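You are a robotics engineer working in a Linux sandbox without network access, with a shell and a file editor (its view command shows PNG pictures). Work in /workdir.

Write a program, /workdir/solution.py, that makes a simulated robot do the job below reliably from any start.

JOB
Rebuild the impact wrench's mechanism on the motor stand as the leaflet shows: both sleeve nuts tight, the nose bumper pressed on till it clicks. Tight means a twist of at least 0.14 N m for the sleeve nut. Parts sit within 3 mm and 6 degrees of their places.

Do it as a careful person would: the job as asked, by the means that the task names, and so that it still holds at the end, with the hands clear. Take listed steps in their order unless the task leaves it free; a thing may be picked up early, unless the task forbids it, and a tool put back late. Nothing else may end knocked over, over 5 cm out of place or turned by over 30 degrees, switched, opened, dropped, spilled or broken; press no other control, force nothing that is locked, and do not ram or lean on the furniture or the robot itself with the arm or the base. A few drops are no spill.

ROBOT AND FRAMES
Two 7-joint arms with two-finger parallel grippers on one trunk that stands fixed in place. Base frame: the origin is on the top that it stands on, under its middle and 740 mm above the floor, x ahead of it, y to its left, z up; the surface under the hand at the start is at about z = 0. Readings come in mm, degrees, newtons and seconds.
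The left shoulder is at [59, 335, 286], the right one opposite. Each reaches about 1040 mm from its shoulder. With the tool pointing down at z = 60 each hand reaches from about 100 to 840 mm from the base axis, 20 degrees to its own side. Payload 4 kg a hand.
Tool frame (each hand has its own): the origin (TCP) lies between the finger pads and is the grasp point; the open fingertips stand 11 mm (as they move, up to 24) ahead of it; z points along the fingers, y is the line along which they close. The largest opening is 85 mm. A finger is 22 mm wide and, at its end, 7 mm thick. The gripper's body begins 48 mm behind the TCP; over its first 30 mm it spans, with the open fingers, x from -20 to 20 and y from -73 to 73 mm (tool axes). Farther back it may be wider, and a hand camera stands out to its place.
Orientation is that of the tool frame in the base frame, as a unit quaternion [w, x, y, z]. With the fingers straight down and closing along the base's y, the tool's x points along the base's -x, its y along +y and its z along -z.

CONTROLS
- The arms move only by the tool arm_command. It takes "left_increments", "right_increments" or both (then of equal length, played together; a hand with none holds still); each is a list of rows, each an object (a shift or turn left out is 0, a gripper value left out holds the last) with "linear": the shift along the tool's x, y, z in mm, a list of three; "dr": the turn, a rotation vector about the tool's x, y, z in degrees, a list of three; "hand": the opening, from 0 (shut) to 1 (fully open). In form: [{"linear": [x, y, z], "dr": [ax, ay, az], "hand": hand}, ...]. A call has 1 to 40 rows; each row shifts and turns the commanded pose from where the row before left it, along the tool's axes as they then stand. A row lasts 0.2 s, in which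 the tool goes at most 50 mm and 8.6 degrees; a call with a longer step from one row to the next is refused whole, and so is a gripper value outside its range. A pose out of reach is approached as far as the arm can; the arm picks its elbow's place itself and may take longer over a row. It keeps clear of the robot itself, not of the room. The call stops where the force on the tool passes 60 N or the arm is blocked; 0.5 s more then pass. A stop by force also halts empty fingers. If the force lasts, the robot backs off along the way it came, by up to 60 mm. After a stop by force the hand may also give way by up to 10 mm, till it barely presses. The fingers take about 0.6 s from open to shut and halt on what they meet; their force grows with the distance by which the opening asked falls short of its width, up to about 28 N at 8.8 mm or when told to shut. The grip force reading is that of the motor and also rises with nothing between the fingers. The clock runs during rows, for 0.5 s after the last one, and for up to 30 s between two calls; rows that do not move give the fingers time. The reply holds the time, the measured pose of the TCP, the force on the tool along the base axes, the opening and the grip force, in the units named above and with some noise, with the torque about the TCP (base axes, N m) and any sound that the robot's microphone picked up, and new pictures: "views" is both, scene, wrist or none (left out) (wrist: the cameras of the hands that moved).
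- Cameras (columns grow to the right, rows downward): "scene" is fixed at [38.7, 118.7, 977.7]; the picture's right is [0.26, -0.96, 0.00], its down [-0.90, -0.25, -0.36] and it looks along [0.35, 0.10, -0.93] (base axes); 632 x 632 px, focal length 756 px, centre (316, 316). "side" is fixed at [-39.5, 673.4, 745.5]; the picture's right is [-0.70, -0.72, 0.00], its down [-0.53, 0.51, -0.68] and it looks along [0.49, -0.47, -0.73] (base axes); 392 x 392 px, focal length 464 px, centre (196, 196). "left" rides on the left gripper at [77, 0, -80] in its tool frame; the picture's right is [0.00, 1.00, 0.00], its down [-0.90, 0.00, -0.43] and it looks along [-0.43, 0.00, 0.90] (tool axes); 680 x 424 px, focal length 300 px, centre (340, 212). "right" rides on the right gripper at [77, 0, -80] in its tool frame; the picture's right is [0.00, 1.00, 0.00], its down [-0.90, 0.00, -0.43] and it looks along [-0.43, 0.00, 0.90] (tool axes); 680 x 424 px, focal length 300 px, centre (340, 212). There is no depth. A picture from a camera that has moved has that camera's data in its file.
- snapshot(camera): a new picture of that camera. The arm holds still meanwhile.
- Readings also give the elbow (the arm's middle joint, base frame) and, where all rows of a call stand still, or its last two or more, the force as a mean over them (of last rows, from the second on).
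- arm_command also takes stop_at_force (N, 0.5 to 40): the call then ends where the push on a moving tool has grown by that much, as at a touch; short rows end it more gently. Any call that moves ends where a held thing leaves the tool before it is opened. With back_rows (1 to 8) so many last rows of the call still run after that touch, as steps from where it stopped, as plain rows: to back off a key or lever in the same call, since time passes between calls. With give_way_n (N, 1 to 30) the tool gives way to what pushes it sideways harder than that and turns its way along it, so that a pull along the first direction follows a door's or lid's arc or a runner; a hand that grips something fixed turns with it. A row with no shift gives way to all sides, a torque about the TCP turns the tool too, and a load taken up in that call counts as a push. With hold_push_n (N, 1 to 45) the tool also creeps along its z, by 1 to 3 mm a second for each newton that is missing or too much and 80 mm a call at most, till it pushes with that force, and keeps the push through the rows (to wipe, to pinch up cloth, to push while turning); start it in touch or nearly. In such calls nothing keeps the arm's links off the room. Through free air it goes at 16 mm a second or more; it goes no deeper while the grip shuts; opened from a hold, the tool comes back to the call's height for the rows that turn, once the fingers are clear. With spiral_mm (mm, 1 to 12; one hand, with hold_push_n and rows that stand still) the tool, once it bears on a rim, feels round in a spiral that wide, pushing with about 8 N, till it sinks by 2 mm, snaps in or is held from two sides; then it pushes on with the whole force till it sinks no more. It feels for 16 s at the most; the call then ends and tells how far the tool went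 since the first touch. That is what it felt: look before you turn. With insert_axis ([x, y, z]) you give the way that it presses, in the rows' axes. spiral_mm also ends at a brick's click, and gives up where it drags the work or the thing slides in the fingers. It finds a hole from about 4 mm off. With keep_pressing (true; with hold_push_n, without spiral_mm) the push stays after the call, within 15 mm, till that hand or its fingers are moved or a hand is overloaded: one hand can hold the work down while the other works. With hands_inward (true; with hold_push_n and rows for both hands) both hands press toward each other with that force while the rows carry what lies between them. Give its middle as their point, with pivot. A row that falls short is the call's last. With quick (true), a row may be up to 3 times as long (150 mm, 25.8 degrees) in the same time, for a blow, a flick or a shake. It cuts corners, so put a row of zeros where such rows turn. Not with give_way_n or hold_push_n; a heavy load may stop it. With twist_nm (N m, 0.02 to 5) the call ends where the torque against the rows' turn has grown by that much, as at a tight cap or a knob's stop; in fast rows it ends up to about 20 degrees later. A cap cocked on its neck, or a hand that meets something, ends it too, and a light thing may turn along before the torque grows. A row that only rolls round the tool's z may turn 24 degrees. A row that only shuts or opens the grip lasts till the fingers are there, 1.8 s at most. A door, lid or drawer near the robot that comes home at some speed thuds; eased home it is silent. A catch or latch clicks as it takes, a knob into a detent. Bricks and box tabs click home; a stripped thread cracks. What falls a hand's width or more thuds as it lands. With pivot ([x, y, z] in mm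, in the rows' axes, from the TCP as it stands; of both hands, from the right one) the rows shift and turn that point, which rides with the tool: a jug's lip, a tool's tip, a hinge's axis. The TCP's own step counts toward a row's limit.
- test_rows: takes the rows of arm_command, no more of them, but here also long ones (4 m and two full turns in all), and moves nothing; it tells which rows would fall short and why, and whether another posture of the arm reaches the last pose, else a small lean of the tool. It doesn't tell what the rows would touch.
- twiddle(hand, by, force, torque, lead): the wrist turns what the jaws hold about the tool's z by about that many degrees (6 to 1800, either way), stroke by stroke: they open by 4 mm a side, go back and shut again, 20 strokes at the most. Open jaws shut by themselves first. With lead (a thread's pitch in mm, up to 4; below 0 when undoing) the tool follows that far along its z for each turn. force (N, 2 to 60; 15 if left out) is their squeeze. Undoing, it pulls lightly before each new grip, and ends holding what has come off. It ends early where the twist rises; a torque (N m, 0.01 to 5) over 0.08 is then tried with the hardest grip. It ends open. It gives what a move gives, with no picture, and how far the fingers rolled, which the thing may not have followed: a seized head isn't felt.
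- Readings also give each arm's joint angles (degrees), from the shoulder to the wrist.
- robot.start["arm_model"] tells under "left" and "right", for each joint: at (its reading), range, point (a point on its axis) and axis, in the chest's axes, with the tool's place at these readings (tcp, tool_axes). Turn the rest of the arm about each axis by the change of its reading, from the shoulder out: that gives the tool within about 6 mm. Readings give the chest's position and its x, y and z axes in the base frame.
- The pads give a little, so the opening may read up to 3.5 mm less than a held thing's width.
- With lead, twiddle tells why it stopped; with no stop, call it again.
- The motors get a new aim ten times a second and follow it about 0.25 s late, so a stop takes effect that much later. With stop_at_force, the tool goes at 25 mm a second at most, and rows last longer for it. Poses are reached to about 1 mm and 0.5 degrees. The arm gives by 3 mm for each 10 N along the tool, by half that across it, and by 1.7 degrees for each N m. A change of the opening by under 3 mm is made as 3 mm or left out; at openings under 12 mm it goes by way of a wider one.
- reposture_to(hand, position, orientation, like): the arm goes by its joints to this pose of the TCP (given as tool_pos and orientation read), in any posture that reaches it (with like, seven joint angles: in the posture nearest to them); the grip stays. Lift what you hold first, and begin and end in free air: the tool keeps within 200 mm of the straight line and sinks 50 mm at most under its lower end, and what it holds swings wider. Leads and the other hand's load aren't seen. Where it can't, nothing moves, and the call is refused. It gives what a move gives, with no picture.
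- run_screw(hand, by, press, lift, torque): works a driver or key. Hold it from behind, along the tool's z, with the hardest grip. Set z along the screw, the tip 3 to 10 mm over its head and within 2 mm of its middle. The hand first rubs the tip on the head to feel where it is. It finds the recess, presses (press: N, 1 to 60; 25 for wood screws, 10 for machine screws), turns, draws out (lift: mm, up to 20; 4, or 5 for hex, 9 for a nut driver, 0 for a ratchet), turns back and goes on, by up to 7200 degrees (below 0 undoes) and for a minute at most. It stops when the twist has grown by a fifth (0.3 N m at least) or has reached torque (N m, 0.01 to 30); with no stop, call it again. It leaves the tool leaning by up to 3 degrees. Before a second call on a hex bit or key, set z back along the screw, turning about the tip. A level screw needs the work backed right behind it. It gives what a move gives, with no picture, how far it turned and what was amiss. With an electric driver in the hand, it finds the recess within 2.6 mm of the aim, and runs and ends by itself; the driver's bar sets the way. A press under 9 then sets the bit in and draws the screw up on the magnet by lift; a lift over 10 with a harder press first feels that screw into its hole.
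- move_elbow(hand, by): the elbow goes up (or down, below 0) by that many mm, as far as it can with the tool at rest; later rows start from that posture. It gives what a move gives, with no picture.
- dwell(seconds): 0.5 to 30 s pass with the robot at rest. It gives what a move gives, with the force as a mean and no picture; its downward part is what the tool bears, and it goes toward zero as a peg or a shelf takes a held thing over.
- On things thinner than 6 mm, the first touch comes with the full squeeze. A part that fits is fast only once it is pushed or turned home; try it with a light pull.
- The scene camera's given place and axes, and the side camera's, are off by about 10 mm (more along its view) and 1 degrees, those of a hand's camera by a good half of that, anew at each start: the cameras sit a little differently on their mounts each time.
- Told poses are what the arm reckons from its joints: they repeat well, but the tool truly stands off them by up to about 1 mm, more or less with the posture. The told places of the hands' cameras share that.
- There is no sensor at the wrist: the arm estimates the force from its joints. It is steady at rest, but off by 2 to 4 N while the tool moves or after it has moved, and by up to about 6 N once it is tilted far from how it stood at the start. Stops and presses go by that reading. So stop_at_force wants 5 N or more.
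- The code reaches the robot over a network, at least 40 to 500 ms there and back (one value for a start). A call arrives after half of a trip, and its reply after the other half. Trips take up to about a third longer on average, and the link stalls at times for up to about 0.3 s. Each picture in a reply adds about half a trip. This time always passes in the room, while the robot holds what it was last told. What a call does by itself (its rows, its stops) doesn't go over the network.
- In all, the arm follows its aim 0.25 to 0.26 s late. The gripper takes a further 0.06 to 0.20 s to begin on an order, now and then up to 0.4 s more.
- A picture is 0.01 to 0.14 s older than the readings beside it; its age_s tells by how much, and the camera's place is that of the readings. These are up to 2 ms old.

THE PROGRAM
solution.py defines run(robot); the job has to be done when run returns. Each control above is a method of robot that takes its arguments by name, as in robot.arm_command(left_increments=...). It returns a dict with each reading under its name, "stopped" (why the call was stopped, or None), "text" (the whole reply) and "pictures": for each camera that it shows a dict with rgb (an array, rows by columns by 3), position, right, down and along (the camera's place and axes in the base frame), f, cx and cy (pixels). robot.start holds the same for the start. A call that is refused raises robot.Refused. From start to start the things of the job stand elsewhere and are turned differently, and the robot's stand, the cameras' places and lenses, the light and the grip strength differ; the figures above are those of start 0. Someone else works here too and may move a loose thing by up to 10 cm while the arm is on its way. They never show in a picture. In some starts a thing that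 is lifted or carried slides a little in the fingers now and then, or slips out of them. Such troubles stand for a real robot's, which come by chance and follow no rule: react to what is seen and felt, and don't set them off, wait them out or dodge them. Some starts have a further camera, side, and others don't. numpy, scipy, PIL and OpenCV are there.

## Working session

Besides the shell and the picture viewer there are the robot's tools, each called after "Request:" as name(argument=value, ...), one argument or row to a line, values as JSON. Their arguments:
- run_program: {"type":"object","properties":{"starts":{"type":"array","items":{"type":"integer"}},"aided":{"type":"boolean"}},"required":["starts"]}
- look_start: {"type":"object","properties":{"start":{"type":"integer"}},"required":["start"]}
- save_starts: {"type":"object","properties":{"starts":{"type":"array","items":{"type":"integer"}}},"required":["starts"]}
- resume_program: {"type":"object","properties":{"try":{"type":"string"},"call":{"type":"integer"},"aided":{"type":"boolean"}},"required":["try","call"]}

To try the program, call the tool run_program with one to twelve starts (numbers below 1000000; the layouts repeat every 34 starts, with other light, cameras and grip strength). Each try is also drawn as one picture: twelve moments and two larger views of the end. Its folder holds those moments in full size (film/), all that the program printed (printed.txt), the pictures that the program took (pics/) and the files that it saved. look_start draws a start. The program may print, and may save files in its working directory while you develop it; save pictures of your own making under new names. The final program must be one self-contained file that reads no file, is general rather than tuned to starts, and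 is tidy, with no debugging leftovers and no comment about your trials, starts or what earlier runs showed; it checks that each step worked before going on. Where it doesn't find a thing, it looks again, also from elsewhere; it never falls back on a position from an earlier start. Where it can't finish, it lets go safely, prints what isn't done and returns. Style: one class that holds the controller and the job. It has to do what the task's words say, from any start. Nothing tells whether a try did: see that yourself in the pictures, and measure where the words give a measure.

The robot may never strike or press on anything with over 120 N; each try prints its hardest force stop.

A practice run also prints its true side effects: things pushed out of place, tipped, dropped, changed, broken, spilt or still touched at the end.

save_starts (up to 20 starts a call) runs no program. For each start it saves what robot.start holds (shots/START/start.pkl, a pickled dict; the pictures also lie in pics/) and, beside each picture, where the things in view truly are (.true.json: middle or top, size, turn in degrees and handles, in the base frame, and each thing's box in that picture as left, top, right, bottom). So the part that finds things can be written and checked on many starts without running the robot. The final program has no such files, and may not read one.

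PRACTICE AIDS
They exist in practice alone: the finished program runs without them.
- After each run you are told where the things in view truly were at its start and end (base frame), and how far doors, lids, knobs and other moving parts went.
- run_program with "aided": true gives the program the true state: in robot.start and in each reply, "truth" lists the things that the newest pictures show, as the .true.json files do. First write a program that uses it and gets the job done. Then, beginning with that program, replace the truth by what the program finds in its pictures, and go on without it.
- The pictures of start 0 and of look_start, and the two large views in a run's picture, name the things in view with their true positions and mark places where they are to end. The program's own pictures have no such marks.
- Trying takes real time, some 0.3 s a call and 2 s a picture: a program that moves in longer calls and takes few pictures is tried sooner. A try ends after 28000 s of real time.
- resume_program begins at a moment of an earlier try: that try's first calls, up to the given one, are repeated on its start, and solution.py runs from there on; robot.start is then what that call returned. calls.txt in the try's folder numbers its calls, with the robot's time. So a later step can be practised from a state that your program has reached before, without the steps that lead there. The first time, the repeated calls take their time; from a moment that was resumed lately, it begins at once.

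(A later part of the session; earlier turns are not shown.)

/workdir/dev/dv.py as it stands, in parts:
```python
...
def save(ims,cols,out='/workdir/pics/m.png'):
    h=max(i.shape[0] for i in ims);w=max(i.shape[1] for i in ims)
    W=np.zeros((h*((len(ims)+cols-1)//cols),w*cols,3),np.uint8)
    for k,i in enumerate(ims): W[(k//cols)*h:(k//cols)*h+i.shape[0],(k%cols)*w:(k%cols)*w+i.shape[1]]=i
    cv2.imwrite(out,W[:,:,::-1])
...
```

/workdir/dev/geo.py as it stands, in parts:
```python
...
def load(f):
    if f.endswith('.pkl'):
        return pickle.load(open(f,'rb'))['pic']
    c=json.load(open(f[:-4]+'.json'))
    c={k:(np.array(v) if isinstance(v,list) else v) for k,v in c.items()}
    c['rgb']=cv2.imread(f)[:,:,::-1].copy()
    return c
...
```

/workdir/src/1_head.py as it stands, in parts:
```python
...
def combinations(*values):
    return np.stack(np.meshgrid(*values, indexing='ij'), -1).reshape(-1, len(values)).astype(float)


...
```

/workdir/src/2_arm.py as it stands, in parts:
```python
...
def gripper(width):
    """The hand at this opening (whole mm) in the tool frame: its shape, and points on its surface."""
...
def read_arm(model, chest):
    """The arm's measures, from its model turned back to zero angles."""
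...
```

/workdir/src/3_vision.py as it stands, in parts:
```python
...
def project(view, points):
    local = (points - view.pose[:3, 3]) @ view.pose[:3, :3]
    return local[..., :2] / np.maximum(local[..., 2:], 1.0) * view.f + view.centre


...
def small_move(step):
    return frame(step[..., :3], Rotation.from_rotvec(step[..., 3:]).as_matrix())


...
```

```bash
cd /workdir; cat dev/det.py; cat dev/dv.py; cat dev/cal.py; cat dev/base.py; cat dev/e6.py
```

```text
from cal import *
from shapes1 import *
import time

def edge_field(image, blur=1.0):
    """Edge direction per pixel as a doubled-angle vector, of length near 1 where the contrast is good."""
    smooth = cv2.GaussianBlur(image, (0, 0), 0.7)
    smooth = np.log(smooth + 0.25)
    u, v = cv2.Sobel(smooth, -1, 1, 0) / 8, cv2.Sobel(smooth, -1, 0, 1) / 8
    uu, vv, uv = (u * u).mean(2), (v * v).mean(2), (u * v).mean(2)
    return cv2.GaussianBlur(np.dstack([vv - uu, -2 * uv]) / (uu + vv + 0.025 ** 2)[..., None], (0, 0), blur)

ASPECT=12
def aspects(shape):
    """For each direction of view, 64 of the edge samples that show, ordered so that any first few are well spread."""
    if shape.aspects is None:
        rise, round_ = np.radians(np.meshgrid(np.arange(6, 180, 12), np.arange(-174, 180, 12), indexing='ij'))
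        eyes = shape.middle + max(330, 3 * shape.reach) * np.stack([np.sin(rise) * np.cos(round_), np.sin(rise) * np.sin(round_), np.cos(rise)], -1).reshape(-1, 3)
        points = edge_points(shape, eyes)
        seen = ~hidden(shape, points, eyes[:, None]) & (distance(shape.blocks, points) > -0.1)
        share = np.arange(64) * 0.618034 % 1
        picks = np.array([np.flatnonzero(row)[(share * row.sum()).astype(int)] for row in seen])
        shape.aspects = np.concatenate([np.take_along_axis(points, picks[..., None], 1), shape.tangents[picks]], 2).astype(np.float32)
    return shape.aspects

def likeness(shape, poses, views, samples=64, nearest=6, rough=False):
    """How well the pictures' edges bear out each of many poses, from about 0 to 1."""
    middles = poses[:, :3, :3] @ shape.middle + poses[:, :3, 3]
    spans = np.array([np.linalg.norm(middles - view.pose[:3, 3], axis=1)
                      + 1e4 * (lookup(view.free, project(view, middles)) < 1) * (shape.reach<200) for view in views])
    limit = np.minimum(np.sort(spans, 0)[min(nearest, len(views)) - 1], 650)
    total, count = np.zeros((2, len(poses)))
    for view, span in zip(views, spans):
        use = np.flatnonzero(span <= limit)
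        if len(use) == 0: continue
        local = (inverse(view.pose) @ poses[use]).astype(np.float32)
        spin = local[:, :3, :3].transpose(0, 2, 1)
        eye = unit(-(spin @ local[:, :3, 3:])[..., 0] - shape.middle)
        rise, round_ = np.degrees(np.arccos(eye[:, 2] * 0.9999)) // 12, (np.degrees(np.arctan2(eye[:, 1], eye[:, 0])) + 180) // 12 % 30
        edges = aspects(shape)[(rise * 30 + round_).astype(int), :samples]
        points, tangents = edges[..., :3] @ spin + local[:, None, :3, 3], edges[..., 3:] @ spin
        slant = points[..., :2] / np.maximum(points[..., 2:], 1)
        u, v = np.moveaxis(tangents[..., :2] - slant * tangents[..., 2:], -1, 0)
        field = lookup(view.rough if rough else view.field, slant * view.f + np.float32(view.centre))
        total[use] += ((field[..., 0] * (u * u - v * v) + field[..., 1] * 2 * u * v) / (u * u + v * v + 1e-3)).sum(1)
        count[use] += field[..., 2].sum(1)
    return total / (count + 0.5 * samples)

def lookup(image, pixels):
    grid = np.ascontiguousarray(pixels, np.float32).reshape(-1, 2)
    padded = np.resize(grid, (len(grid) // 1024 + 1, 1024, 2))
    return cv2.remap(image, padded, None, cv2.INTER_LINEAR).reshape(-1, *image.shape[2:])[:len(grid)].reshape(pixels.shape[:-1] + image.shape[2:])

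def prep(V):
    for v in V: v.field=np.dstack([edge_field(v.image),v.free*0+1])*v.free[...,None]; v.rough=cv2.GaussianBlur(v.field,(0,0),2.5)

def resting(shape, axes, places, floor):
    poses = np.tile(frame(axes=axes), (len(places), 1, 1))
    poses[:, :2, 3] = places - (axes @ shape.middle)[:2]
    poses[:, 2, 3] = floor - (edge_points(shape, axes[0] * 1e3) @ axes[2]).min()
    return poses

def grid(xs, ys): return np.stack(np.meshgrid(xs, ys), -1).reshape(-1, 2).astype(float)

def find_board(V):
    s=SH['board']; poses=resting(s,np.eye(3),grid(np.arange(270,430,2.5),np.arange(-250,250,2.5)),0)
    sc=likeness(s,poses,V[::2],32,12); p=poses[sc.argmax()]
    p,q=fit(s,p,V,[3,3,1,.01,.01,1]); return p,sc.max()

def hypotheses(kind, places, board):
    shape=SH[kind]
    local = apply(inverse(board), np.c_[places, places[:, 0] * 0])[:, :2]
    beyond = abs(local) - [140, 360]
    floor = np.where(beyond.max(1) < 0, 12.0, 0.0)
    step = 5 if kind in ('stand','case') else 12
    yaws = np.arange(0, shape.period or 1, step)
    out = [resting(shape, turn(Z, yaw), places, floor) for yaw in yaws]
    if kind in ('stand','case','nut'): return np.vstack(out)
    if kind in ('sun','planet','bushing','spring','anvil'):
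        out += [resting(shape, turn(Z, yaw) @ turn(Y, 94 if kind=='anvil' else 90), places, floor) for yaw in np.arange(0, 360 if kind=='anvil' else 180, step)]
    for axis, sign in itertools.product((0, 1), (-1, 1)):
        near = (sign * local[:, axis] > 0) & (beyond[:, axis] > -3) & (beyond[:, axis] < shape.reach) & (beyond[:, 1 - axis] < 5)
        hinge = np.cross(Z, board[:3, axis] * sign)
        out += [resting(shape, turn(hinge, tilt) @ turn(Z, yaw), places[near], 0) for tilt in (16, 27, 38) for yaw in yaws]
    return np.vstack(out)

def busy(V, places, pitch, shape2):
    P=np.c_[places,places[:,0]*0+10]; tot=0;n=0
    for v in V:
        f=lookup(v.field,project(v,P))*(np.linalg.norm(P-v.pose[:3,3],axis=1)<520)[:,None]
        tot=tot+np.hypot(f[:,0],f[:,1]); n=n+f[:,2]
    return (tot/(n+.5)).reshape(shape2).astype(np.float32)

def search(kind,V,places,board,keep=12):
    shape=SH[kind]; poses=hypotheses(kind,places,board); n=len(poses)
    big=kind in('stand','case')
    for samples,nearest,top in((12,2,20000),(24,4,2000),(64,6,2000)):
        sc=np.concatenate([likeness(shape,poses[i:i+50000],V,samples,nearest,big) for i in range(0,len(poses),50000)])
        poses=poses[np.argsort(-sc)[:top]]
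    out=[]
    while len(poses) and len(out)<keep:
        p=poses[0]; mid=poses[:,:3,:3]@shape.middle+poses[:,:3,3]
        poses=poses[(np.linalg.norm(mid-mid[0],axis=1)>max(5,shape.reach*.3))|(abs(poses[:,:3,2]@p[:3,2])<0.9)]
        near=sorted([v for v in V if lookup(v.free,project(v,mid[:1]))[0]>0],key=lambda v:np.linalg.norm(v.pose[:3,3]-mid[0]))[:6]
        loose=.05 if p[2,2]>.999 else 6
        p,q=fit(shape,p,near,[3,3,.3 if loose<1 else 1.5,loose,loose,8],reaches=(4,3,2,1.5,1) if big else (2,1.5,1))
        out.append((likeness(shape,p[None],V)[0],q,p))
    return sorted(out,key=lambda o:-o[0]),n

def run1(d):
    V,m,S=survey(d); prep(V); t0=time.time(); s=int(d.split('start')[1])%34; T=truth(s)
    board,sc=find_board(V); txt=[f'{s} board {board[:3,3]} {sc:.2f} {time.time()-t0:.1f}']
    xs,ys=np.arange(60,580,2.5),np.arange(-480,480,2.5)+board[1,3]; places=grid(xs,ys); b=busy(V,places,2.5,(len(ys),len(xs))); res={}
    for kind in NAME:
        r=int(min(SH[kind].reach,40)/2.5); dens=cv2.blur(b,(2*r+1,2*r+1)).ravel()
        tr=[t for t in T if t['name']==NAME[kind]]
        dt=min(dens[np.linalg.norm(places-t['centre'][:2],axis=1).argmin()] for t in tr); pc=(dens>dt).mean()
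        ok=dens>np.quantile(dens,.8)
        if kind in('stand','case'): ok=(np.arange(len(places))%len(xs)%2==0)&(np.arange(len(places))//len(xs)%2==0)&(abs(places-board[:2,3])<[170,390]).all(1)
        if kind=='nut': ok=dens>-1
        t0=time.time(); out,n=search(kind,V,places[ok],board); res[kind]=out
        line=f'  {kind:8s} {pc:.2f} {n//1000}k {time.time()-t0:.1f}s '
        for l,q,p in out[:len(tr)+2]:
            mid=apply(p,SH[kind].middle); e=[np.linalg.norm(mid-t['centre']) for t in tr]; t=tr[np.argmin(e)]; tilt=np.degrees(np.arccos(p[2,2]))
            line+=f' [{l:.2f} {q:.2f} e{min(e):.1f} t{tilt:.0f}/{t["tilt"]}]' if min(e)<8 else f' ({l:.2f} {q:.2f} {mid[0]:.0f},{mid[1]:.0f} t{tilt:.0f})'
        txt.append(line)
    pickle.dump((board,res),open(d+'/det.pk','wb'))
    return '\n'.join(txt)
if __name__=='__main__':
    import multiprocessing as mp
    D=[d for d in DIRS if d.split('start')[1] in sys.argv[1:]] or DIRS
    with mp.Pool(2) as P:
        for t in P.imap(run1,D): print(t,flush=True)
import sys,os,pickle,glob,json
sys.path.insert(0,'/workdir/dev')
from core import *
from geo import load
np.set_printoptions(suppress=True,linewidth=170,precision=2)
G9={'left':[-1.38,-2.0,3.54,.45,.13,-3.41],'right':[4.52,5.15,10.15,2.76,-1.56,2.67]}
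def view(f,g=None,mask=True):
    c=load(f); M=np.stack([c['right'],c['down'],c['along']],1); U,_,V=np.linalg.svd(M); R=U@V; P=np.array(c['position'],float)
    cen=np.array([339.5,211.5]); ff=300.4
    if g is None:
        k=pickle.load(open(f+'.cam','rb')); R,P=k['R'],k['P']; cen=np.array([340,212.])+k['g'][8:10]; ff+=k['g'][6]
    else:
        P=P+R@g[:3]; R=R@Rotation.from_rotvec(np.array(g[3:6])/1000).as_matrix()
    free=np.zeros((424,680),np.float32); free[3:-3,3:-3]=1
    if mask: free[262:,:250]=0; free[262:,430:]=0
    return SimpleNamespace(image=c['rgb'].astype(np.float32)/255,rgb=c['rgb'],pose=frame(P,R),f=ff,centre=cen,free=free)
def overlay(shape,pose,v,size=400,others=(),pad=1.15,gamma=0.8):
    i,l=visible_edges(shape,pose,v,others); p=project(v,apply(pose,l))
    q=project(v,apply(pose,edge_points(shape,apply(inverse(pose),v.pose[:3,3]))))
    c=(q.min(0)+q.max(0))/2; h=min(max((q.max(0)-q.min(0)).max()/2*pad,14),340); s=size/2/h
    M=np.array([[s,0,size/2-s*c[0]],[0,s,size/2-s*c[1]]])
    im=(255*np.clip(cv2.warpAffine(v.image,M,(size,size),flags=cv2.INTER_CUBIC),0,1)**gamma).astype(np.uint8)
    for u in (p-c)*s+size/2: cv2.circle(im,(int(round(u[0])),int(round(u[1]))),1,(0,255,0),-1)
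    return im
def save(ims,cols,out='/workdir/pics/m.png'):
    h=max(i.shape[0] for i in ims);w=max(i.shape[1] for i in ims)
    W=np.zeros((h*((len(ims)+cols-1)//cols),w*cols,3),np.uint8)
    for k,i in enumerate(ims): W[(k//cols)*h:(k//cols)*h+i.shape[0],(k%cols)*w:(k%cols)*w+i.shape[1]]=i
    cv2.imwrite(out,W[:,:,::-1])
def truth(s): 
    out={}
    for f in sorted(glob.glob(f'/workdir/shots/{s}/pics/*.true.json')):
        for t in json.load(open(f))['things']: out[(t['name'],tuple(t['centre']))]=t
    return list(out.values())
from dv import *
from scipy.sparse import coo_matrix
from scipy.sparse.csgraph import connected_components

SIDE={'left':1,'right':-1}
def rays(view, pixels):
    return unit(np.concatenate([(pixels - view.centre) / view.f, np.ones_like(pixels[..., :1])], -1) @ view.pose[:3, :3].T)

def match_features(views):
    """Follows spots of texture through the views: the view, the spot and the pixel of each sighting."""
    sift = cv2.SIFT_create(1500, contrastThreshold=0.008, enable_precise_upscale=True)
    pixels, marks = [], []
    for view in views:
        grey = np.uint8(255 * view.image.mean(2))
        keys, mark = sift.detectAndCompute(grey, np.uint8(view.free))
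        pixels.append(np.array([key.pt for key in keys]).reshape(-1, 2))
        marks.append(np.sqrt(mark / mark.sum(1, keepdims=True)) if keys else None)
    first = np.cumsum([0] + [len(p) for p in pixels])
    links = [np.zeros((2, 0), int)]
    for i, j in itertools.combinations([k for k, p in enumerate(pixels) if len(p) > 10], 2):
        likeness = marks[i] @ marks[j].T
        a, b = np.arange(len(likeness)), likeness.argmax(1)
        best = likeness[a, b]
        mutual = best >= likeness.max(0)[b]
        likeness[a, b] = 0
        u, v = rays(views[i], pixels[i]), rays(views[j], pixels[j][b])
        miss = abs(unit(np.cross(u, v)) @ (views[i].pose[:3, 3] - views[j].pose[:3, 3]))
        good = mutual & (1 - best < 0.55 * (1 - likeness.max(1))) & (miss < 25)
        if good.sum() >= 6:
            links.append(np.stack([first[i] + a[good], first[j] + b[good]]))
    links = np.hstack(links)
    spot = connected_components(coo_matrix((np.ones(links.shape[1]), tuple(links)), shape=(first[-1],) * 2))[1]
    which = np.repeat(np.arange(len(views)), np.diff(first))
    count = np.bincount(spot)
    distinct = np.bincount(np.unique(np.stack([spot, which]), axis=1)[0])
    keep = ((count >= 3) & (count == distinct))[spot]
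    return which[keep], np.unique(spot[keep], return_inverse=True)[1], np.vstack(pixels)[keep]

def summed(index, values, count):
    total = np.zeros((count,) + values.shape[1:])
    np.add.at(total, index, values)
    return total

def small_move(step):
    return frame(step[:3], Rotation.from_rotvec(step[3:]).as_matrix())

def adjust_views(views):
    """Bundle adjustment: corrects the views' poses; gives each camera's seat on its mount and the spots' places."""
    which, spot, pixels = match_features(views)
    n, m = len(views), spot.max() + 1
    told = np.array([view.pose for view in views])
    f, centre = views[0].f, views[0].centre
    ways = unit(np.einsum('kij,kj->ki', told[which, :3, :3], np.c_[(pixels - centre) / f, np.ones(len(pixels))]))
    across = np.eye(3) - ways[:, :, None] * ways[:, None]
    spots = np.linalg.solve(summed(spot, across, m) + 1e-4 * np.eye(3), summed(spot, across @ told[which, :3, 3:], m))[..., 0]
    shared = np.vstack([np.kron([view.hand == hand for hand in SIDE],
                                np.c_[np.eye(6), np.r_[view.pose[:3, :3].T, np.zeros((3, 3))]]) for view in views])
    shared_doubt = np.tile([10.0] * 3 + [0.012] * 3 + [1.0] * 3, 2) ** 2
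    prior = inverse(shared * shared_doubt @ shared.T + np.diag(np.tile([0.4] * 3 + [0.001] * 3, n) ** 2))
    shifts = np.zeros((n, 6))
    for scale in np.maximum(12 * 0.7 ** np.arange(16), 0.8):
        poses = (told @ np.array([small_move(shift) for shift in shifts]))[which]
        local = np.einsum('kij,ki->kj', poses[:, :3, :3], spots[spot] - poses[:, :3, 3])
        depth = np.maximum(local[:, 2:], 50)
        error = pixels - centre - f * local[:, :2] / depth
        weight = 1 / (1 + (error ** 2).sum(1) / scale ** 2) ** 2
        slope = f / depth[:, None] * (np.eye(2, 3) - (local[:, :2] / depth)[:, :, None] * Z)
        by_spot = slope @ poses[:, :3, :3].transpose(0, 2, 1)
        by_view = np.concatenate([-slope, np.cross(slope, local[:, None])], 2)
        spot_t, view_t = (j.transpose(0, 2, 1) * weight[:, None, None] for j in (by_spot, by_view))
        doubt = inverse(summed(spot, spot_t @ by_spot, m) + 1e-4 * np.eye(3))
        pull = summed(spot, spot_t @ error[..., None], m).ravel()
        mixed, eased = np.zeros((2, n, 6, m, 3))
        mixed[which, :, spot], eased[which, :, spot] = view_t @ by_spot, view_t @ by_spot @ doubt[spot]
        mixed, eased = mixed.reshape(6 * n, -1), eased.reshape(6 * n, -1)
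        step = np.linalg.solve(block_diag(*summed(which, view_t @ by_view, n)) + prior - eased @ mixed.T,
                               summed(which, view_t @ error[..., None], n).ravel() - prior @ shifts.ravel() - eased @ pull)
        shifts += step.reshape(n, 6)
        spots += (doubt @ (pull - step @ mixed).reshape(m, 3, 1))[..., 0]
    for view, shift in zip(views, shifts):
        view.pose = view.pose @ small_move(shift)
    sure = (np.bincount(spot, weight > 0.4) >= 3) & (np.trace(doubt, axis1=1, axis2=2) < 25)
    adjust_views.info=(shifts,np.bincount(which,weight>0.4,n),np.median(np.linalg.norm(error,axis=1)))
    errors = (shared_doubt * (shared.T @ prior @ shifts.ravel())).reshape(2, 9)
    adjust_views.errors=errors
    return {hand: (small_move(error[:6]), error[6:]) for hand, error in zip(SIDE, errors)}, spots[sure]
from scipy.linalg import block_diag
def survey(d,cache=True):
    V=[]
    for h in('right','left'):
        for k in range(12):
            v=view(f'{d}/{h}{k}.pkl',[0]*6); v.hand=h; V.append(v)
    if cache and os.path.exists(d+'/ba.pk'):
        P,mounts,spots=pickle.load(open(d+'/ba.pk','rb'))
        for v,p in zip(V,P): v.pose=p
    else:
        mounts,spots=adjust_views(V); pickle.dump(([v.pose for v in V],mounts,spots),open(d+'/ba.pk','wb'))
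    return V,mounts,spots
DIRS=sorted(glob.glob('/workdir/runs/009_*')+glob.glob('/workdir/runs/010_*'),key=lambda d:int(d.split('start')[1]))
if __name__=='__main__':
    import time
    for d in DIRS:
        t=time.time(); V,m,S=survey(d,False); sh,cnt,e=adjust_views.info; k=np.array([1,1,1,1e3,1e3,1e3])
        z=S[:,2]
        print(d[-7:],round(time.time()-t,1),len(S),round(e,2),int(cnt.min()),'L',adjust_views.errors[0,[0,1,2,6,7,8]],'R',adjust_views.errors[1,[0,1,2,6,7,8]],'z',np.median(z[abs(z)<4]).round(2),np.median(z[abs(z-12)<4]).round(2))
import numpy as np, cv2, pickle, time
from scipy.spatial.transform import Rotation as Rot

def quat_to_R(q): return Rot.from_quat([q[1],q[2],q[3],q[0]]).as_matrix()
def R_to_quat(R):
    q=Rot.from_matrix(R).as_quat(); return [float(q[3]),float(q[0]),float(q[1]),float(q[2])]
def rv(axis,deg): 
    a=np.array(axis,float); return Rot.from_rotvec(a/np.linalg.norm(a)*np.radians(deg)).as_matrix()
DOWN=np.array([[-1,0,0],[0,1,0],[0,0,-1.]])
def down(yaw=0,pitch=0):
    return rv([0,0,1],yaw)@rv([0,1,0],-pitch)@DOWN

LOG=open('log.txt','w')
def log(*a): print(*a,file=LOG,flush=True)
CAM=np.array([77,0,-80.]); ALONG=np.array([-0.4305,0,0.9026])
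def aim(target,dist,R): return np.array(target,float)-R@(CAM+ALONG*dist)
class B:
    def __init__(s,robot):
        s.r=robot; s.last=robot.start; s.n=0
    def pose(s,h): return np.array(s.last[h+'_tool_pos'],float), quat_to_R(s.last[h+'_orientation'])
    def rows(s,p,R,p1,R1,step=45,turn=8,hand=None):
        w=Rot.from_matrix(R.T@R1).as_rotvec()
        n=max(1,int(np.ceil(max(np.linalg.norm(p1-p)/step,np.degrees(np.linalg.norm(w))/turn))))
        out=[];Rk=R
        for k in range(n):
            row={'linear':[float(v) for v in Rk.T@((p1-p)/n)],'dr':[float(v) for v in np.degrees(w/n)]}
            if hand is not None: row['hand']=hand
            out.append(row); Rk=Rk@Rot.from_rotvec(w/n).as_matrix()
        return out
    def cmd(s,h,rows,**kw):
        s.last=s.r.arm_command(**{h+'_increments':rows},**kw); return s.last
    def move(s,h,p1,R1=None,step=45,turn=8,hand=None,**kw):
        p,R=s.pose(h); p1=np.array(p1,float)
        if R1 is None: R1=R
        rows=s.rows(p,R,p1,R1,step,turn,hand)
        for i in range(0,len(rows),40):
            s.cmd(h,rows[i:i+40],**kw)
            if s.last['stopped']: break
        p,R=s.pose(h)
        log('move',h,p1.round(1),'err',(p-p1).round(2),np.degrees(Rot.from_matrix(R@R1.T).as_rotvec()).round(2),s.last['stopped'],'t',s.last['clock'],'j',s.last[h+'_joint angles'],'F',s.last[h+'_ft_force'],'w',s.last[h+'_width'])
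        return s.last
    def snap(s,c,name=None):
        r=s.r.snapshot(camera=c)
        pic=r['pictures'][c]
        pickle.dump({'pic':pic,'r':{k:v for k,v in r.items() if k!='pictures'}},open(f'{name or s.n}.pkl','wb')); s.n+=1
        return r

    def show(s,h,tag=''):
        l=s.last; log('  ',tag,l['clock'],l[h+'_tool_pos'],l[h+'_orientation'],'F',l[h+'_ft_force'],'T',l[h+'_wrist_torque'],'w',l[h+'_width'],l[h+'_gripper_force'],l['stopped'])
    def grip(s,h,w,n=1):
        s.cmd(h,[{'hand':w/85.}]*n); s.show(h,'grip')
    def fine(s,h,p,R,tol=0.3,n=6):
        for i in range(n):
            q,Q=s.pose(h)
            if np.linalg.norm(q-p)<tol and np.degrees(Rot.from_matrix(Q.T@R).magnitude())<0.35: break
            s.move(h,p,R)
def tip(w):
    return 11+57.15*(np.cos(np.arcsin((w/2-5.3)/57.15))-np.cos(np.radians(40.6)))
def run(robot):
    b=B(robot)
    arms={h:read_arm(robot.start['arm_model'][h],np.array(robot.start['chest position']))[0] for h in ('left','right')}
    def go(h,p,R):
        q=ik(arms[h],np.array(p,float),R); t=b.last['clock']
        try: b.last=robot.reposture_to(hand=h,position=[float(v) for v in p],orientation=R_to_quat(R),like=[float(v) for v in q])
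        except robot.Refused as e: log('REFUSED',e); return
        P,Q=b.pose(h); log('go',h,np.round(p),(P-p).round(1),q.round(),b.last[h+'_joint angles'],round(b.last['clock']-t,1),b.last['stopped'])
    V=[(470,300,270,25,-5),(450,180,260,10,-8),(430,40,250,-20,-15),(330,-20,250,80,-25),(250,60,240,150,-20),(250,110,240,200,-12),(300,240,250,175,0),(300,310,250,140,5),(340,335,250,100,15),(400,335,250,60,2),(380,130,250,100,-20),(330,290,240,85,-12)]
    park={'left':([280,500,380],tool_down(90)),'right':([280,-330,380],tool_down(-90))}
    go('left',*park['left'])
    for h,sg in (('right',-1),('left',1)):
        for k,(x,y,z,yaw,pitch) in enumerate(V):
            R=tool_down(sg*yaw,pitch); go(h,np.array([x,sg*y,z]),R); c=b.snap(h,f'{h}{k}')['pictures'][h]
            P,Q=b.pose(h); log('   mount',(Q.T@(c['position']-P)).round(2),(Q.T@c['along']).round(4))
        go(h,*park[h])
```

View /workdir/start0/pics/000_scene.png

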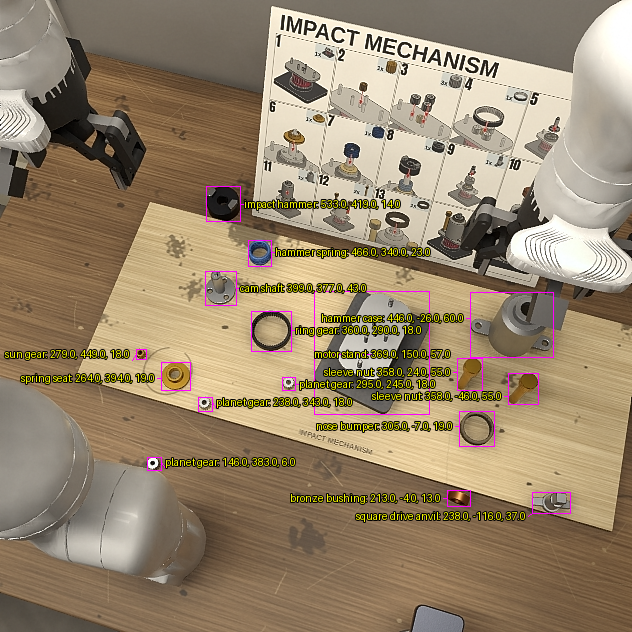

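```bash
cd /workdir; head -60 all.txt; ls pics | head -50; ls runs/010_start9 | head -60
```

```text
--- 0 16 ['scene', 'right', 'left', 'side'] [357.9, 462.8, 356.3] [375.7, 15.2, 334.2] [-0.1, -0.0, 285.7] [ 38.7 118.7 977.7] 755.8 300.4
    motor stand [369.0, 150.0, 57.0] [144.0, 110.0, 89.0] 170.0 0 [12.0, 101.0] 
    sun gear [279.0, 449.0, 18.0] [11.0, 11.0, 12.0] 45.0 0 [12.0, 24.0] 
    planet gear [146.0, 383.0, 6.0] [15.0, 16.0, 12.0] -17.0 0 [0.0, 12.0] 
    planet gear [295.0, 245.0, 18.0] [15.0, 16.0, 12.0] -115.0 0 [12.0, 24.0] 
    planet gear [238.0, 343.0, 18.0] [15.0, 16.0, 12.0] 1.0 0 [12.0, 24.0] 
    ring gear [360.0, 290.0, 18.0] [54.0, 54.0, 12.0] 136.0 0 [12.0, 24.0] 
    cam shaft [399.0, 377.0, 43.0] [42.0, 42.0, 62.0] 25.0 0 [12.0, 74.0] 
    spring seat [264.0, 394.0, 19.0] [37.0, 37.0, 13.0] -150.0 0 [12.0, 25.0] 
    hammer spring [466.0, 340.0, 23.0] [31.0, 31.0, 22.0] -104.0 0 [12.0, 34.0] 
    impact hammer [533.0, 419.0, 14.0] [46.0, 46.0, 29.0] -106.0 0 [0.0, 29.0] 
    square drive anvil [238.0, -116.0, 37.0] [22.0, 46.0, 49.0] -170.0 0 [12.0, 61.0] 
    bronze bushing [213.0, -4.0, 13.0] [26.0, 26.0, 11.0] -95.0 90 [-5.0, 31.0] 
    hammer case [446.0, -26.0, 60.0] [112.0, 61.0, 96.0] -90.0 0 [12.0, 108.0] 
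    sleeve nut [358.0, 24.0, 55.0] [21.0, 21.0, 86.0] -90.0 0 [12.0, 98.0] 
    sleeve nut [358.0, -46.0, 55.0] [21.0, 21.0, 86.0] -90.0 0 [12.0, 98.0] 
    nose bumper [305.0, -7.0, 19.0] [42.0, 42.0, 13.0] -138.0 0 [12.0, 25.0] 
--- 1 16 ['scene', 'right', 'left', 'side'] [423.6, 340.6, 302.9] [375.4, -25.9, 357.4] [-0.1, 0.1, 285.7] [245.2 719.3 765.6] 718.9 300.4
    motor stand [285.0, 88.0, 57.0] [144.0, 110.0, 89.0] -18.0 0 [12.0, 101.0] 
    sun gear [314.0, 395.0, 18.0] [11.0, 11.0, 12.0] -174.0 0 [12.0, 24.0] 
    planet gear [276.0, 437.0, 6.0] [15.0, 16.0, 12.0] -47.0 0 [0.0, 12.0] 
    planet gear [161.0, 254.0, 6.0] [15.0, 16.0, 12.0] -115.0 0 [0.0, 12.0] 
    planet gear [268.0, 303.0, 18.0] [15.0, 16.0, 12.0] 96.0 0 [12.0, 24.0] 
    ring gear [308.0, 209.0, 18.0] [54.0, 54.0, 12.0] -90.0 0 [12.0, 24.0] 
    cam shaft [347.0, 306.0, 43.0] [42.0, 42.0, 62.0] -18.0 0 [12.0, 74.0] 
    spring seat [233.0, 236.0, 19.0] [37.0, 37.0, 13.0] -108.0 0 [12.0, 25.0] 
    hammer spring [408.0, 5.0, 23.0] [31.0, 31.0, 22.0] 39.0 0 [12.0, 34.0] 
    impact hammer [420.0, 279.0, 26.0] [46.0, 46.0, 29.0] -16.0 0 [12.0, 41.0] 
    square drive anvil [138.0, -186.0, 25.0] [22.0, 46.0, 49.0] -28.0 0 [0.0, 49.0] 
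    bronze bushing [192.0, -71.0, 18.0] [26.0, 26.0, 11.0] 159.0 0 [12.0, 23.0] 
    hammer case [416.0, -106.0, 60.0] [112.0, 61.0, 96.0] 73.0 0 [12.0, 108.0] 
    sleeve nut [308.0, -76.0, 55.0] [21.0, 21.0, 86.0] -90.0 0 [12.0, 98.0] 
    sleeve nut [308.0, -146.0, 55.0] [21.0, 21.0, 86.0] -90.0 0 [12.0, 98.0] 
    nose bumper [196.0, -300.0, 17.0] [42.0, 42.0, 13.0] -4.0 36 [-2.0, 36.0] 
--- 2 16 ['scene', 'right', 'left', 'side'] [416.9, 194.5, 372.0] [443.7, -120.0, 321.1] [-0.2, -0.1, 285.9] [ 442.8  829.8 1016.2] 868.2 300.4
    motor stand [381.0, -36.0, 57.0] [144.0, 110.0, 89.0] -90.0 0 [12.0, 101.0] 
    sun gear [131.0, 153.0, 6.0] [11.0, 11.0, 12.0] -12.0 0 [0.0, 12.0] 
    planet gear [260.0, 185.0, 18.0] [15.0, 16.0, 12.0] -147.0 0 [12.0, 24.0] 
    planet gear [305.0, 302.0, 18.0] [15.0, 16.0, 12.0] 21.0 0 [12.0, 24.0] 
    planet gear [296.0, 24.0, 18.0] [15.0, 16.0, 12.0] -132.0 0 [12.0, 24.0] 
    ring gear [487.0, 0.0, 18.0] [54.0, 54.0, 12.0] 175.0 0 [12.0, 24.0] 
    cam shaft [334.0, 203.0, 43.0] [42.0, 42.0, 62.0] 149.0 0 [12.0, 74.0] 
    spring seat [241.0, 133.0, 19.0] [37.0, 37.0, 13.0] -135.0 0 [12.0, 25.0] 
    hammer spring [489.0, -117.0, 23.0] [31.0, 31.0, 22.0] -41.0 0 [12.0, 34.0] 
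    impact hammer [341.0, 122.0, 26.0] [46.0, 46.0, 29.0] 73.0 0 [12.0, 41.0] 
    square drive anvil [299.0, -382.0, 37.0] [22.0, 46.0, 49.0] -128.0 0 [12.0, 61.0] 
    bronze bushing [155.0, -197.0, 6.0] [26.0, 26.0, 11.0] 21.0 0 [0.0, 11.0] 
    hammer case [466.0, -229.0, 60.0] [112.0, 61.0, 96.0] -90.0 0 [12.0, 108.0] 
    sleeve nut [358.0, -176.0, 55.0] [21.0, 21.0, 86.0] -90.0 0 [12.0, 98.0] 
    sleeve nut [358.0, -246.0, 55.0] [21.0, 21.0, 86.0] -90.0 0 [12.0, 98.0] 
    nose bumper [282.0, -86.0, 19.0] [42.0, 42.0, 13.0] 128.0 0 [12.0, 25.0] 
--- 3 16 ['scene', 'right', 'left', 'side'] [349.6, 496.6, 379.7] [374.7, 35.7, 251.2] [-0.2, 0.1, 285.7] [ 62.7 788.7 717.1] 696.5 300.4
    motor stand [347.0, 192.0, 57.0] [144.0, 110.0, 89.0] 2.0 0 [12.0, 101.0] 
    sun gear [187.0, 398.0, 6.0] [11.0, 11.0, 12.0] -129.0 0 [0.0, 12.0] 
    planet gear [287.0, 279.0, 18.0] [15.0, 16.0, 12.0] 164.0 0 [12.0, 24.0] 
    planet gear [228.0, 358.0, 18.0] [15.0, 16.0, 12.0] 123.0 0 [12.0, 24.0] 
    planet gear [203.0, 404.0, 6.0] [15.0, 16.0, 12.0] -121.0 180 [0.0, 12.0] 
    ring gear [358.0, 309.0, 18.0] [54.0, 54.0, 12.0] -90.0 0 [12.0, 24.0] 
    cam shaft [385.0, 414.0, 43.0] [42.0, 42.0, 62.0] -63.0 0 [12.0, 74.0] 
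    spring seat [234.0, 445.0, 19.0] [37.0, 37.0, 13.0] -4.0 0 [12.0, 25.0] 
m.png
m1.png
m2.png
ba.pk
calls.txt
det.pk
film
film.png
left0.pkl
left1.pkl
left10.pkl
left11.pkl
left2.pkl
left3.pkl
left4.pkl
left5.pkl
left6.pkl
left7.pkl
left8.pkl
left9.pkl
log.txt
pics
printed.txt
right0.pkl
right1.pkl
right10.pkl
right11.pkl
right2.pkl
right3.pkl
right4.pkl
right5.pkl
right6.pkl
right7.pkl
right8.pkl
right9.pkl
solution.py
```

```bash
cd /workdir; cat dev/lf.py; cat dev/geo.py | head -30; cat dev/pm.py; ls runs/007_start9 | tr '\n' ' '; ls runs/004_start0 runs/008_start0 | tr '\n' ' '
```

```text
from det import *
ims=[]
for d in DIRS:
    V,m,S=survey(d); board,res=pickle.load(open(d+'/det.pk','rb'))
    P=S[(S[:,2]>20)&(S[:,0]>board[0,3]+150)]; k=np.ones(len(P),bool)
    for _ in range(5):
        c=np.linalg.lstsq(np.c_[P[k,1:]-[board[1,3],0],np.ones(k.sum())],P[k,0])[0]; r=np.c_[P[:,1:]-[board[1,3],0],np.ones(len(P))]@c-P[:,0]; k=abs(r)<max(2,2.5*np.median(abs(r)))
    print(d[-7:],board[:2,3].round(),k.sum(),'yaw %.1f lean %.1f foot %.1f'%(np.degrees(c[0]),np.degrees(np.arctan2(1,c[1])),c[2]-board[0,3]),(np.percentile(P[k,1],[0,100])-board[1,3]).round(),P[k,2].max().round())
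V,m,S=survey(DIRS[0]); s=make_shape([drum(92,0,280,60,330),drum(92,0,280,60,-330),drum(80,0,100),Block(60,60,0,100,200)],4)
for k in (5,6,17,18):
    v=V[k]; i,l=visible_edges(s,np.eye(4),v); im=(v.image**.7*255).astype(np.uint8)
    for u in project(v,l): cv2.circle(im,(int(u[0]),int(u[1])),1,(0,255,0),-1)
    ims.append(im)
save(ims,2)
import numpy as np, json, pickle, cv2
def load(f):
    if f.endswith('.pkl'):
        return pickle.load(open(f,'rb'))['pic']
    c=json.load(open(f[:-4]+'.json'))
    c={k:(np.array(v) if isinstance(v,list) else v) for k,v in c.items()}
    c['rgb']=cv2.imread(f)[:,:,::-1].copy()
    return c
def ray(c,u,v): return np.array(c['along'])+np.array(c['right'])*(u-c['cx'])/c['f']+np.array(c['down'])*(v-c['cy'])/c['f']
def tri(obs):
    A=np.zeros((3,3));b=np.zeros(3)
    for c,u,v in obs:
        d=ray(c,u,v);d/=np.linalg.norm(d);P=np.eye(3)-np.outer(d,d);A+=P;b+=P@np.array(c['position'])
    return np.linalg.solve(A,b)
def proj(c,P):
    d=np.asarray(P,float)-c['position']; z=d@c['along']
    return np.stack([c['cx']+c['f']*(d@c['right'])/z,c['cy']+c['f']*(d@c['down'])/z],-1)
import sys,pickle,argparse,numpy as np,cv2
sys.path.insert(0,'/workdir/dev')
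from geo import load
a=argparse.ArgumentParser();a.add_argument('files',nargs='+');a.add_argument('-o',default='/workdir/pics/m.png');a.add_argument('-c',type=int,default=2);a.add_argument('-s',type=float,default=1);a.add_argument('-r',action='store_true');a.add_argument('-g',type=float,default=1);a.add_argument('--crop',type=int,nargs=4)
a=a.parse_args()
ims=[]
for f in a.files:
    im=load(f)['rgb']
    if a.crop: im=im[a.crop[1]:a.crop[3],a.crop[0]:a.crop[2]]
    if a.r: im=im[::-1,::-1]
    im=(255*(im/255.)**a.g).astype(np.uint8)
    ims.append(cv2.resize(np.ascontiguousarray(im),None,fx=a.s,fy=a.s,interpolation=cv2.INTER_CUBIC))
h=max(i.shape[0] for i in ims);w=max(i.shape[1] for i in ims)
W=np.zeros((h*((len(ims)+a.c-1)//a.c),w*a.c,3),np.uint8)
for k,i in enumerate(ims): W[(k//a.c)*h:(k//a.c)*h+i.shape[0],(k%a.c)*w:(k%a.c)*w+i.shape[1]]=i
cv2.imwrite(a.o,W[:,:,::-1])
anvil_h.pkl anvil_p0.pkl anvil_p1.pkl anvil_p2.pkl anvil_t0.pkl anvil_t1.pkl bumper_h.pkl bumper_p0.pkl bumper_p1.pkl bumper_p2.pkl bumper_t0.pkl bumper_t1.pkl bushing_h.pkl bushing_p0.pkl bushing_p1.pkl bushing_p2.pkl bushing_t0.pkl bushing_t1.pkl calls.txt case_h.pkl case_p0.pkl case_p1.pkl case_p2.pkl case_t0.pkl case_t1.pkl film film.png hammer_h.pkl hammer_p0.pkl hammer_p1.pkl hammer_p2.pkl hammer_t0.pkl hammer_t1.pkl log.txt nut_h.pkl nut_p0.pkl nut_p1.pkl nut_p2.pkl nut_t0.pkl nut_t1.pkl pics planet_h.pkl planet_p0.pkl planet_p1.pkl planet_p2.pkl planet_t0.pkl planet_t1.pkl printed.txt ring_h.pkl ring_p0.pkl ring_p1.pkl ring_p2.pkl ring_t0.pkl ring_t1.pkl seat_h.pkl seat_p0.pkl seat_p1.pkl seat_p2.pkl seat_t0.pkl seat_t1.pkl shaft_h.pkl shaft_p0.pkl shaft_p1.pkl shaft_p2.pkl shaft_t0.pkl shaft_t1.pkl solution.py spring_h.pkl spring_p0.pkl spring_p1.pkl spring_p2.pkl spring_t0.pkl spring_t1.pkl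 sun_h.pkl sun_p0.pkl sun_p1.pkl sun_p2.pkl sun_t0.pkl sun_t1.pkl runs/004_start0: 0.pkl 1.pkl 10.pkl 11.pkl 12.pkl 2.pkl 3.pkl 4.pkl 5.pkl 6.pkl 7.pkl 8.pkl 9.pkl calls.txt film film.png pics printed.txt solution.py  runs/008_start0: calls.txt film film.png left0.pkl left1.pkl left2.pkl left3.pkl left4.pkl left5.pkl left6.pkl left7.pkl left8.pkl left9.pkl log.txt pics printed.txt right0.pkl right1.pkl right2.pkl right3.pkl right4.pkl right5.pkl right6.pkl right7.pkl right8.pkl right9.pkl solution.py 
```

```bash
cd /workdir; python3 - <<'E'
import re
cur=None
for l in open('all.txt'):
    if l.startswith('---'): cur=l.split()[1]; print(); print(cur,end=': '); continue
    m=re.match(r'\s+(.*?) \[(.*?)\] \[(.*?)\] (\S+) (\S+) ',l)
    if not m: continue
    n,c,s,yaw,t=m.groups(); c=[float(x) for x in c.split(',')]
    if n=='motor stand': print('stand',c[:2],yaw,end='; ')
    elif float(t)>3: print(n.split()[-1],[int(v) for v in c],t,end='; ')
E
```

```text
0: stand [369.0, 150.0] 170.0; bushing [213, -4, 13] 90; 
1: stand [285.0, 88.0] -18.0; bumper [196, -300, 17] 36; 
2: stand [381.0, -36.0] -90.0; 
3: stand [347.0, 192.0] 2.0; gear [203, 404, 6] 180; anvil [207, -140, 31] 20; 
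4: stand [381.0, 164.0] -90.0; 
5: stand [420.0, 47.0] 28.0; bushing [325, -303, 13] 46; 
6: stand [366.0, -33.0] -177.0; anvil [355, -429, 11] 91; 
7: stand [356.0, 143.0] -2.0; anvil [190, 24, 10] 95; 
8: stand [406.0, 43.0] -71.0; gear [199, 247, 6] 180; 
9: stand [381.0, -36.0] -90.0; 
10: stand [381.0, -136.0] -90.0; anvil [315, -528, 10] 96; bumper [212, -314, 13] 21; 
11: stand [342.0, -27.0] -24.0; gear [315, 341, 8] 90; 
12: stand [334.0, 149.0] 97.0; gear [217, 359, 8] 90; 
13: stand [396.0, -38.0] -84.0; bumper [309, -402, 16] 30; 
14: stand [347.0, 144.0] -162.0; anvil [177, 0, 10] 96; 
15: stand [399.0, 129.0] -171.0; 
16: stand [310.0, 138.0] 103.0; bushing [167, 70, 12] 38; bumper [160, -146, 13] 20; 
17: stand [361.0, 71.0] -173.0; gear [210, 408, 8] 90; bumper [344, -255, 15] 26; 
18: stand [381.0, 114.0] -90.0; seat [306, 484, 14] 27; 
19: stand [359.0, 54.0] -63.0; anvil [259, -340, 10] 94; 
20: stand [381.0, 164.0] -90.0; seat [219, 418, 16] 34; 
21: stand [381.0, -136.0] -90.0; bumper [221, -473, 16] 33; 
22: stand [381.0, 164.0] -90.0; hammer [527, 417, 21] 17; bumper [210, 117, 13] 20; 
23: stand [381.0, -36.0] -90.0; gear [340, 333, 8] 90; bumper [220, -350, 16] 30; 
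24: stand [326.0, -27.0] -42.0; 
25: stand [381.0, 64.0] -90.0; seat [222, 356, 17] 39; 
26: stand [367.0, 33.0] 1.0; seat [381, 438, 13] 23; anvil [365, -330, 11] 91; 
27: stand [381.0, -136.0] -90.0; gear [314, 250, 6] 180; 
28: stand [401.0, 192.0] 110.0; seat [215, 374, 14] 26; 
29: stand [291.0, 63.0] 54.0; anvil [178, -330, 10] 96; bushing [166, -114, 12] 35; 
30: stand [388.0, 153.0] 106.0; seat [220, 431, 16] 36; 
31: stand [360.0, 139.0] 151.0; seat [349, 529, 16] 38; anvil [214, 130, 33] 31; 
32: stand [362.0, -63.0] -114.0; seat [333, 330, 16] 35; 
33: stand [398.0, -66.0] 13.0; seat [219, 171, 15] 31; 
```

```bash
cd /workdir; cat > dev/lf2.py <<'E'
from cal import *
import sys
# rectify the leaflet from close pictures
d='/workdir/runs/004_start0'
fs=[f'{d}/{k}.pkl' for k in range(13)]
ims=[cv2.resize(load(f)['rgb'],None,fx=.5,fy=.5,interpolation=cv2.INTER_AREA) for f in fs]
save(ims,4)
E
cd dev; python3 lf2.py
```

```text
(no output)
```

View /workdir/pics/m.png

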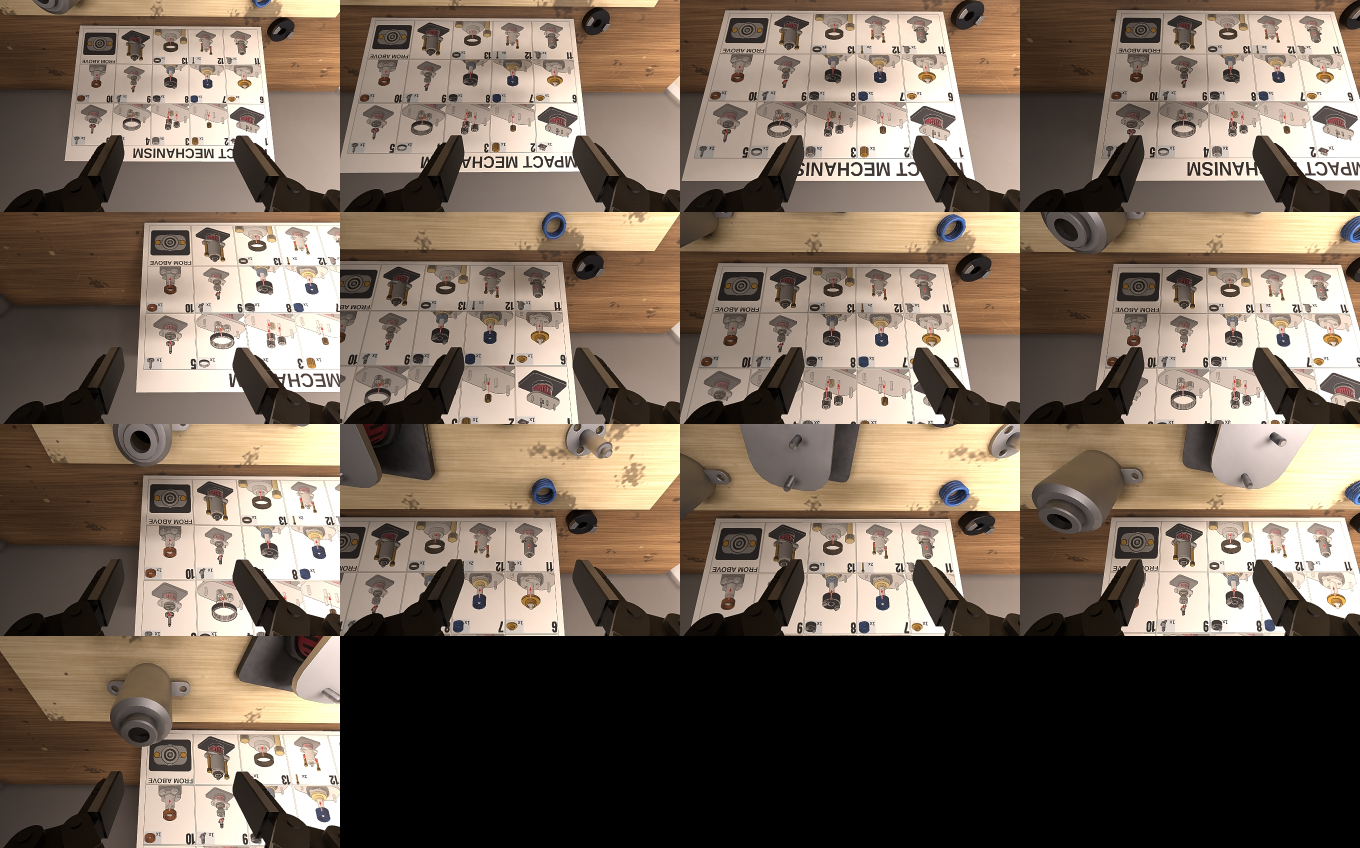

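```bash
cd /workdir; python3 dev/pm.py runs/004_start0/2.pkl -r -s 2.2 -c 1 --crop 40 10 640 340
```

```text
(no output)
```

View /workdir/pics/m.png

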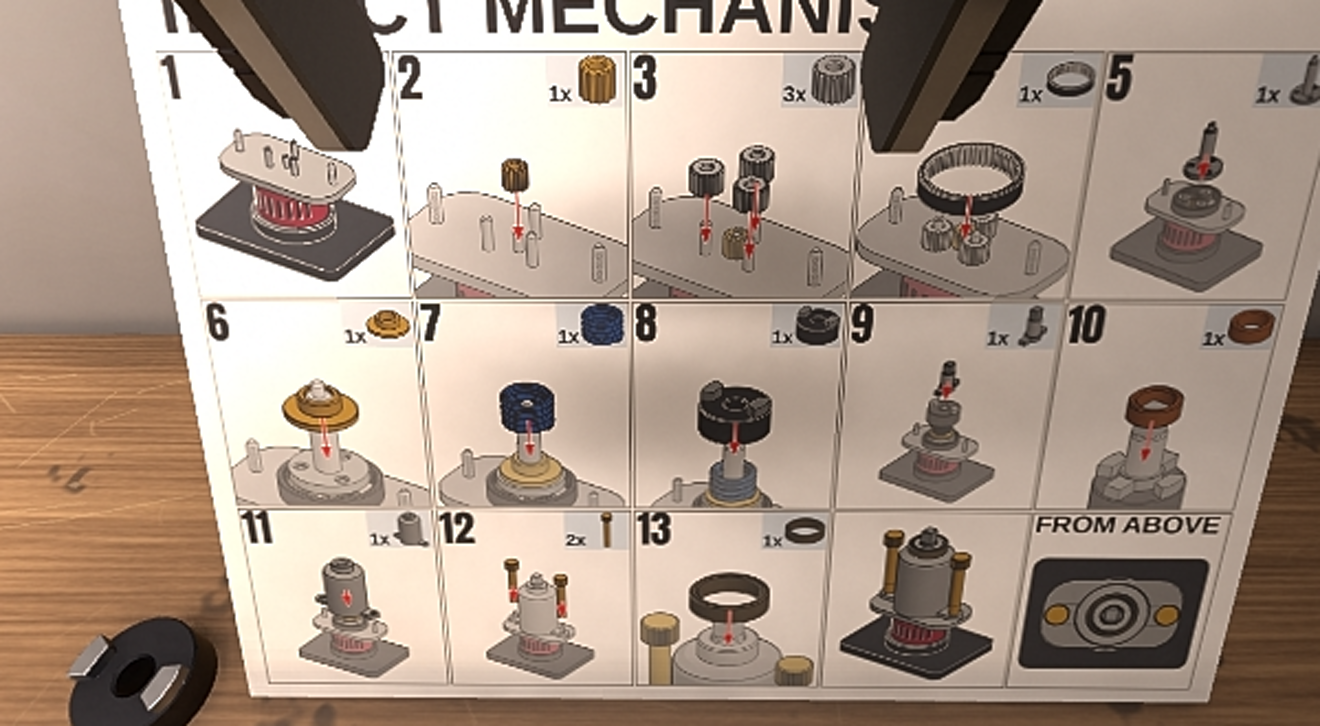

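```bash
cd /workdir; cat > dev/lib.py <<'E'
import sys,os,pickle,glob,json,time
def log(*a): pass
exec(''.join(open(f).read() for f in sorted(glob.glob('/workdir/src/[123]_*.py'))))
np.set_printoptions(suppress=True,linewidth=170,precision=2)
def save(ims,cols,out='/workdir/pics/m.png'):
    h=max(i.shape[0] for i in ims);w=max(i.shape[1] for i in ims)
    W=np.zeros((h*((len(ims)+cols-1)//cols),w*cols,3),np.uint8)
    for k,i in enumerate(ims): W[(k//cols)*h:(k//cols)*h+i.shape[0],(k%cols)*w:(k%cols)*w+i.shape[1]]=i
    cv2.imwrite(out,W[:,:,::-1])
def truth(s): 
    out={}
    for f in sorted(glob.glob(f'/workdir/shots/{s}/pics/*.true.json')):
        for t in json.load(open(f))['things']: out[(t['name'],tuple(t['centre']))]=t
    return list(out.values())
E
cd dev; python3 - <<'E'
from lib import *
s=pickle.load(open('/workdir/shots/9/start.pkl','rb'))
print(s['arm_model']['left']['range'], s['arm_model']['right']['range'])
print([k for k in s])
a=read_arm(s['arm_model']['left'],np.array(s['chest position'])); print(a)
print(len(gripper(40)[1]))
ims=[]
G9={'left':[-1.38,-2.0,3.54,.45,.13,-3.41],'right':[4.52,5.15,10.15,2.76,-1.56,2.67]}
for f,w,h in (('sun_h',11,'left'),('ring_h',54,'left'),('sun_p0',85,'left'),('case_h',33,'right')):
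    d=pickle.load(open(f'/workdir/runs/007_start9/{f}.pkl','rb')); im=(255*(d['pic']['rgb']/255.)**.6).astype(np.uint8).copy()
    g=np.array(G9[h]); v=SimpleNamespace(pose=CAMERA@small_move(g*[1,1,1,1e-3,1e-3,1e-3]),f=300.4,centre=np.array([339.5,211.5]))
    for b in gripper(w)[0].blocks:
        c=combinations([-.5,.5],[-.5,.5],[0,1])*[b.length,b.width,b.high-b.low]+[b.x,b.y,b.low]
        cv2.polylines(im,[cv2.convexHull(np.int32(project(v,c).round()))],True,(0,255,0),1)
    ims.append(im[150:])
save(ims,2)
E
```

```text
[[-175.0, 175.0], [-126.0, 126.0], [-175.0, 175.0], [2.0, 145.0], [-175.0, 175.0], [-117.0, 117.0], [-175.0, 175.0]] [[-175.0, 175.0], [-126.0, 126.0], [-175.0, 175.0], [2.0, 145.0], [-175.0, 175.0], [-117.0, 117.0], [-175.0, 175.0]]
['stopped', 'text', 'clock', 'left_tool_pos', 'left_orientation', 'left_ft_force', 'left_wrist_torque', 'left_width', 'left_gripper_force', 'left_joint angles', 'left_elbow', 'right_tool_pos', 'right_orientation', 'right_ft_force', 'right_wrist_torque', 'right_width', 'right_gripper_force', 'right_joint angles', 'right_elbow', 'chest position', 'chest axes', 'pictures', 'arm_model']
namespace(shoulder=array([ 60.1, 329.9, 285.8]), upper=np.float64(420.8252142852662), fore=np.float64(314.31315094060926), hand=np.float64(309.50021478450867), signs=array([-1.,  1.,  1.,  1.,  1.,  1.,  1.]), tool=array([[-1., -0., -0.],
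       [ 0., -1.,  0.],
       [-0.,  0.,  1.]]), range=array([[-175.,  175.],
       [-126.,  126.],
       [-175.,  175.],
       [   2.,  145.],
       [-175.,  175.],
       [-117.,  117.],
       [-175.,  175.]]))
760
```

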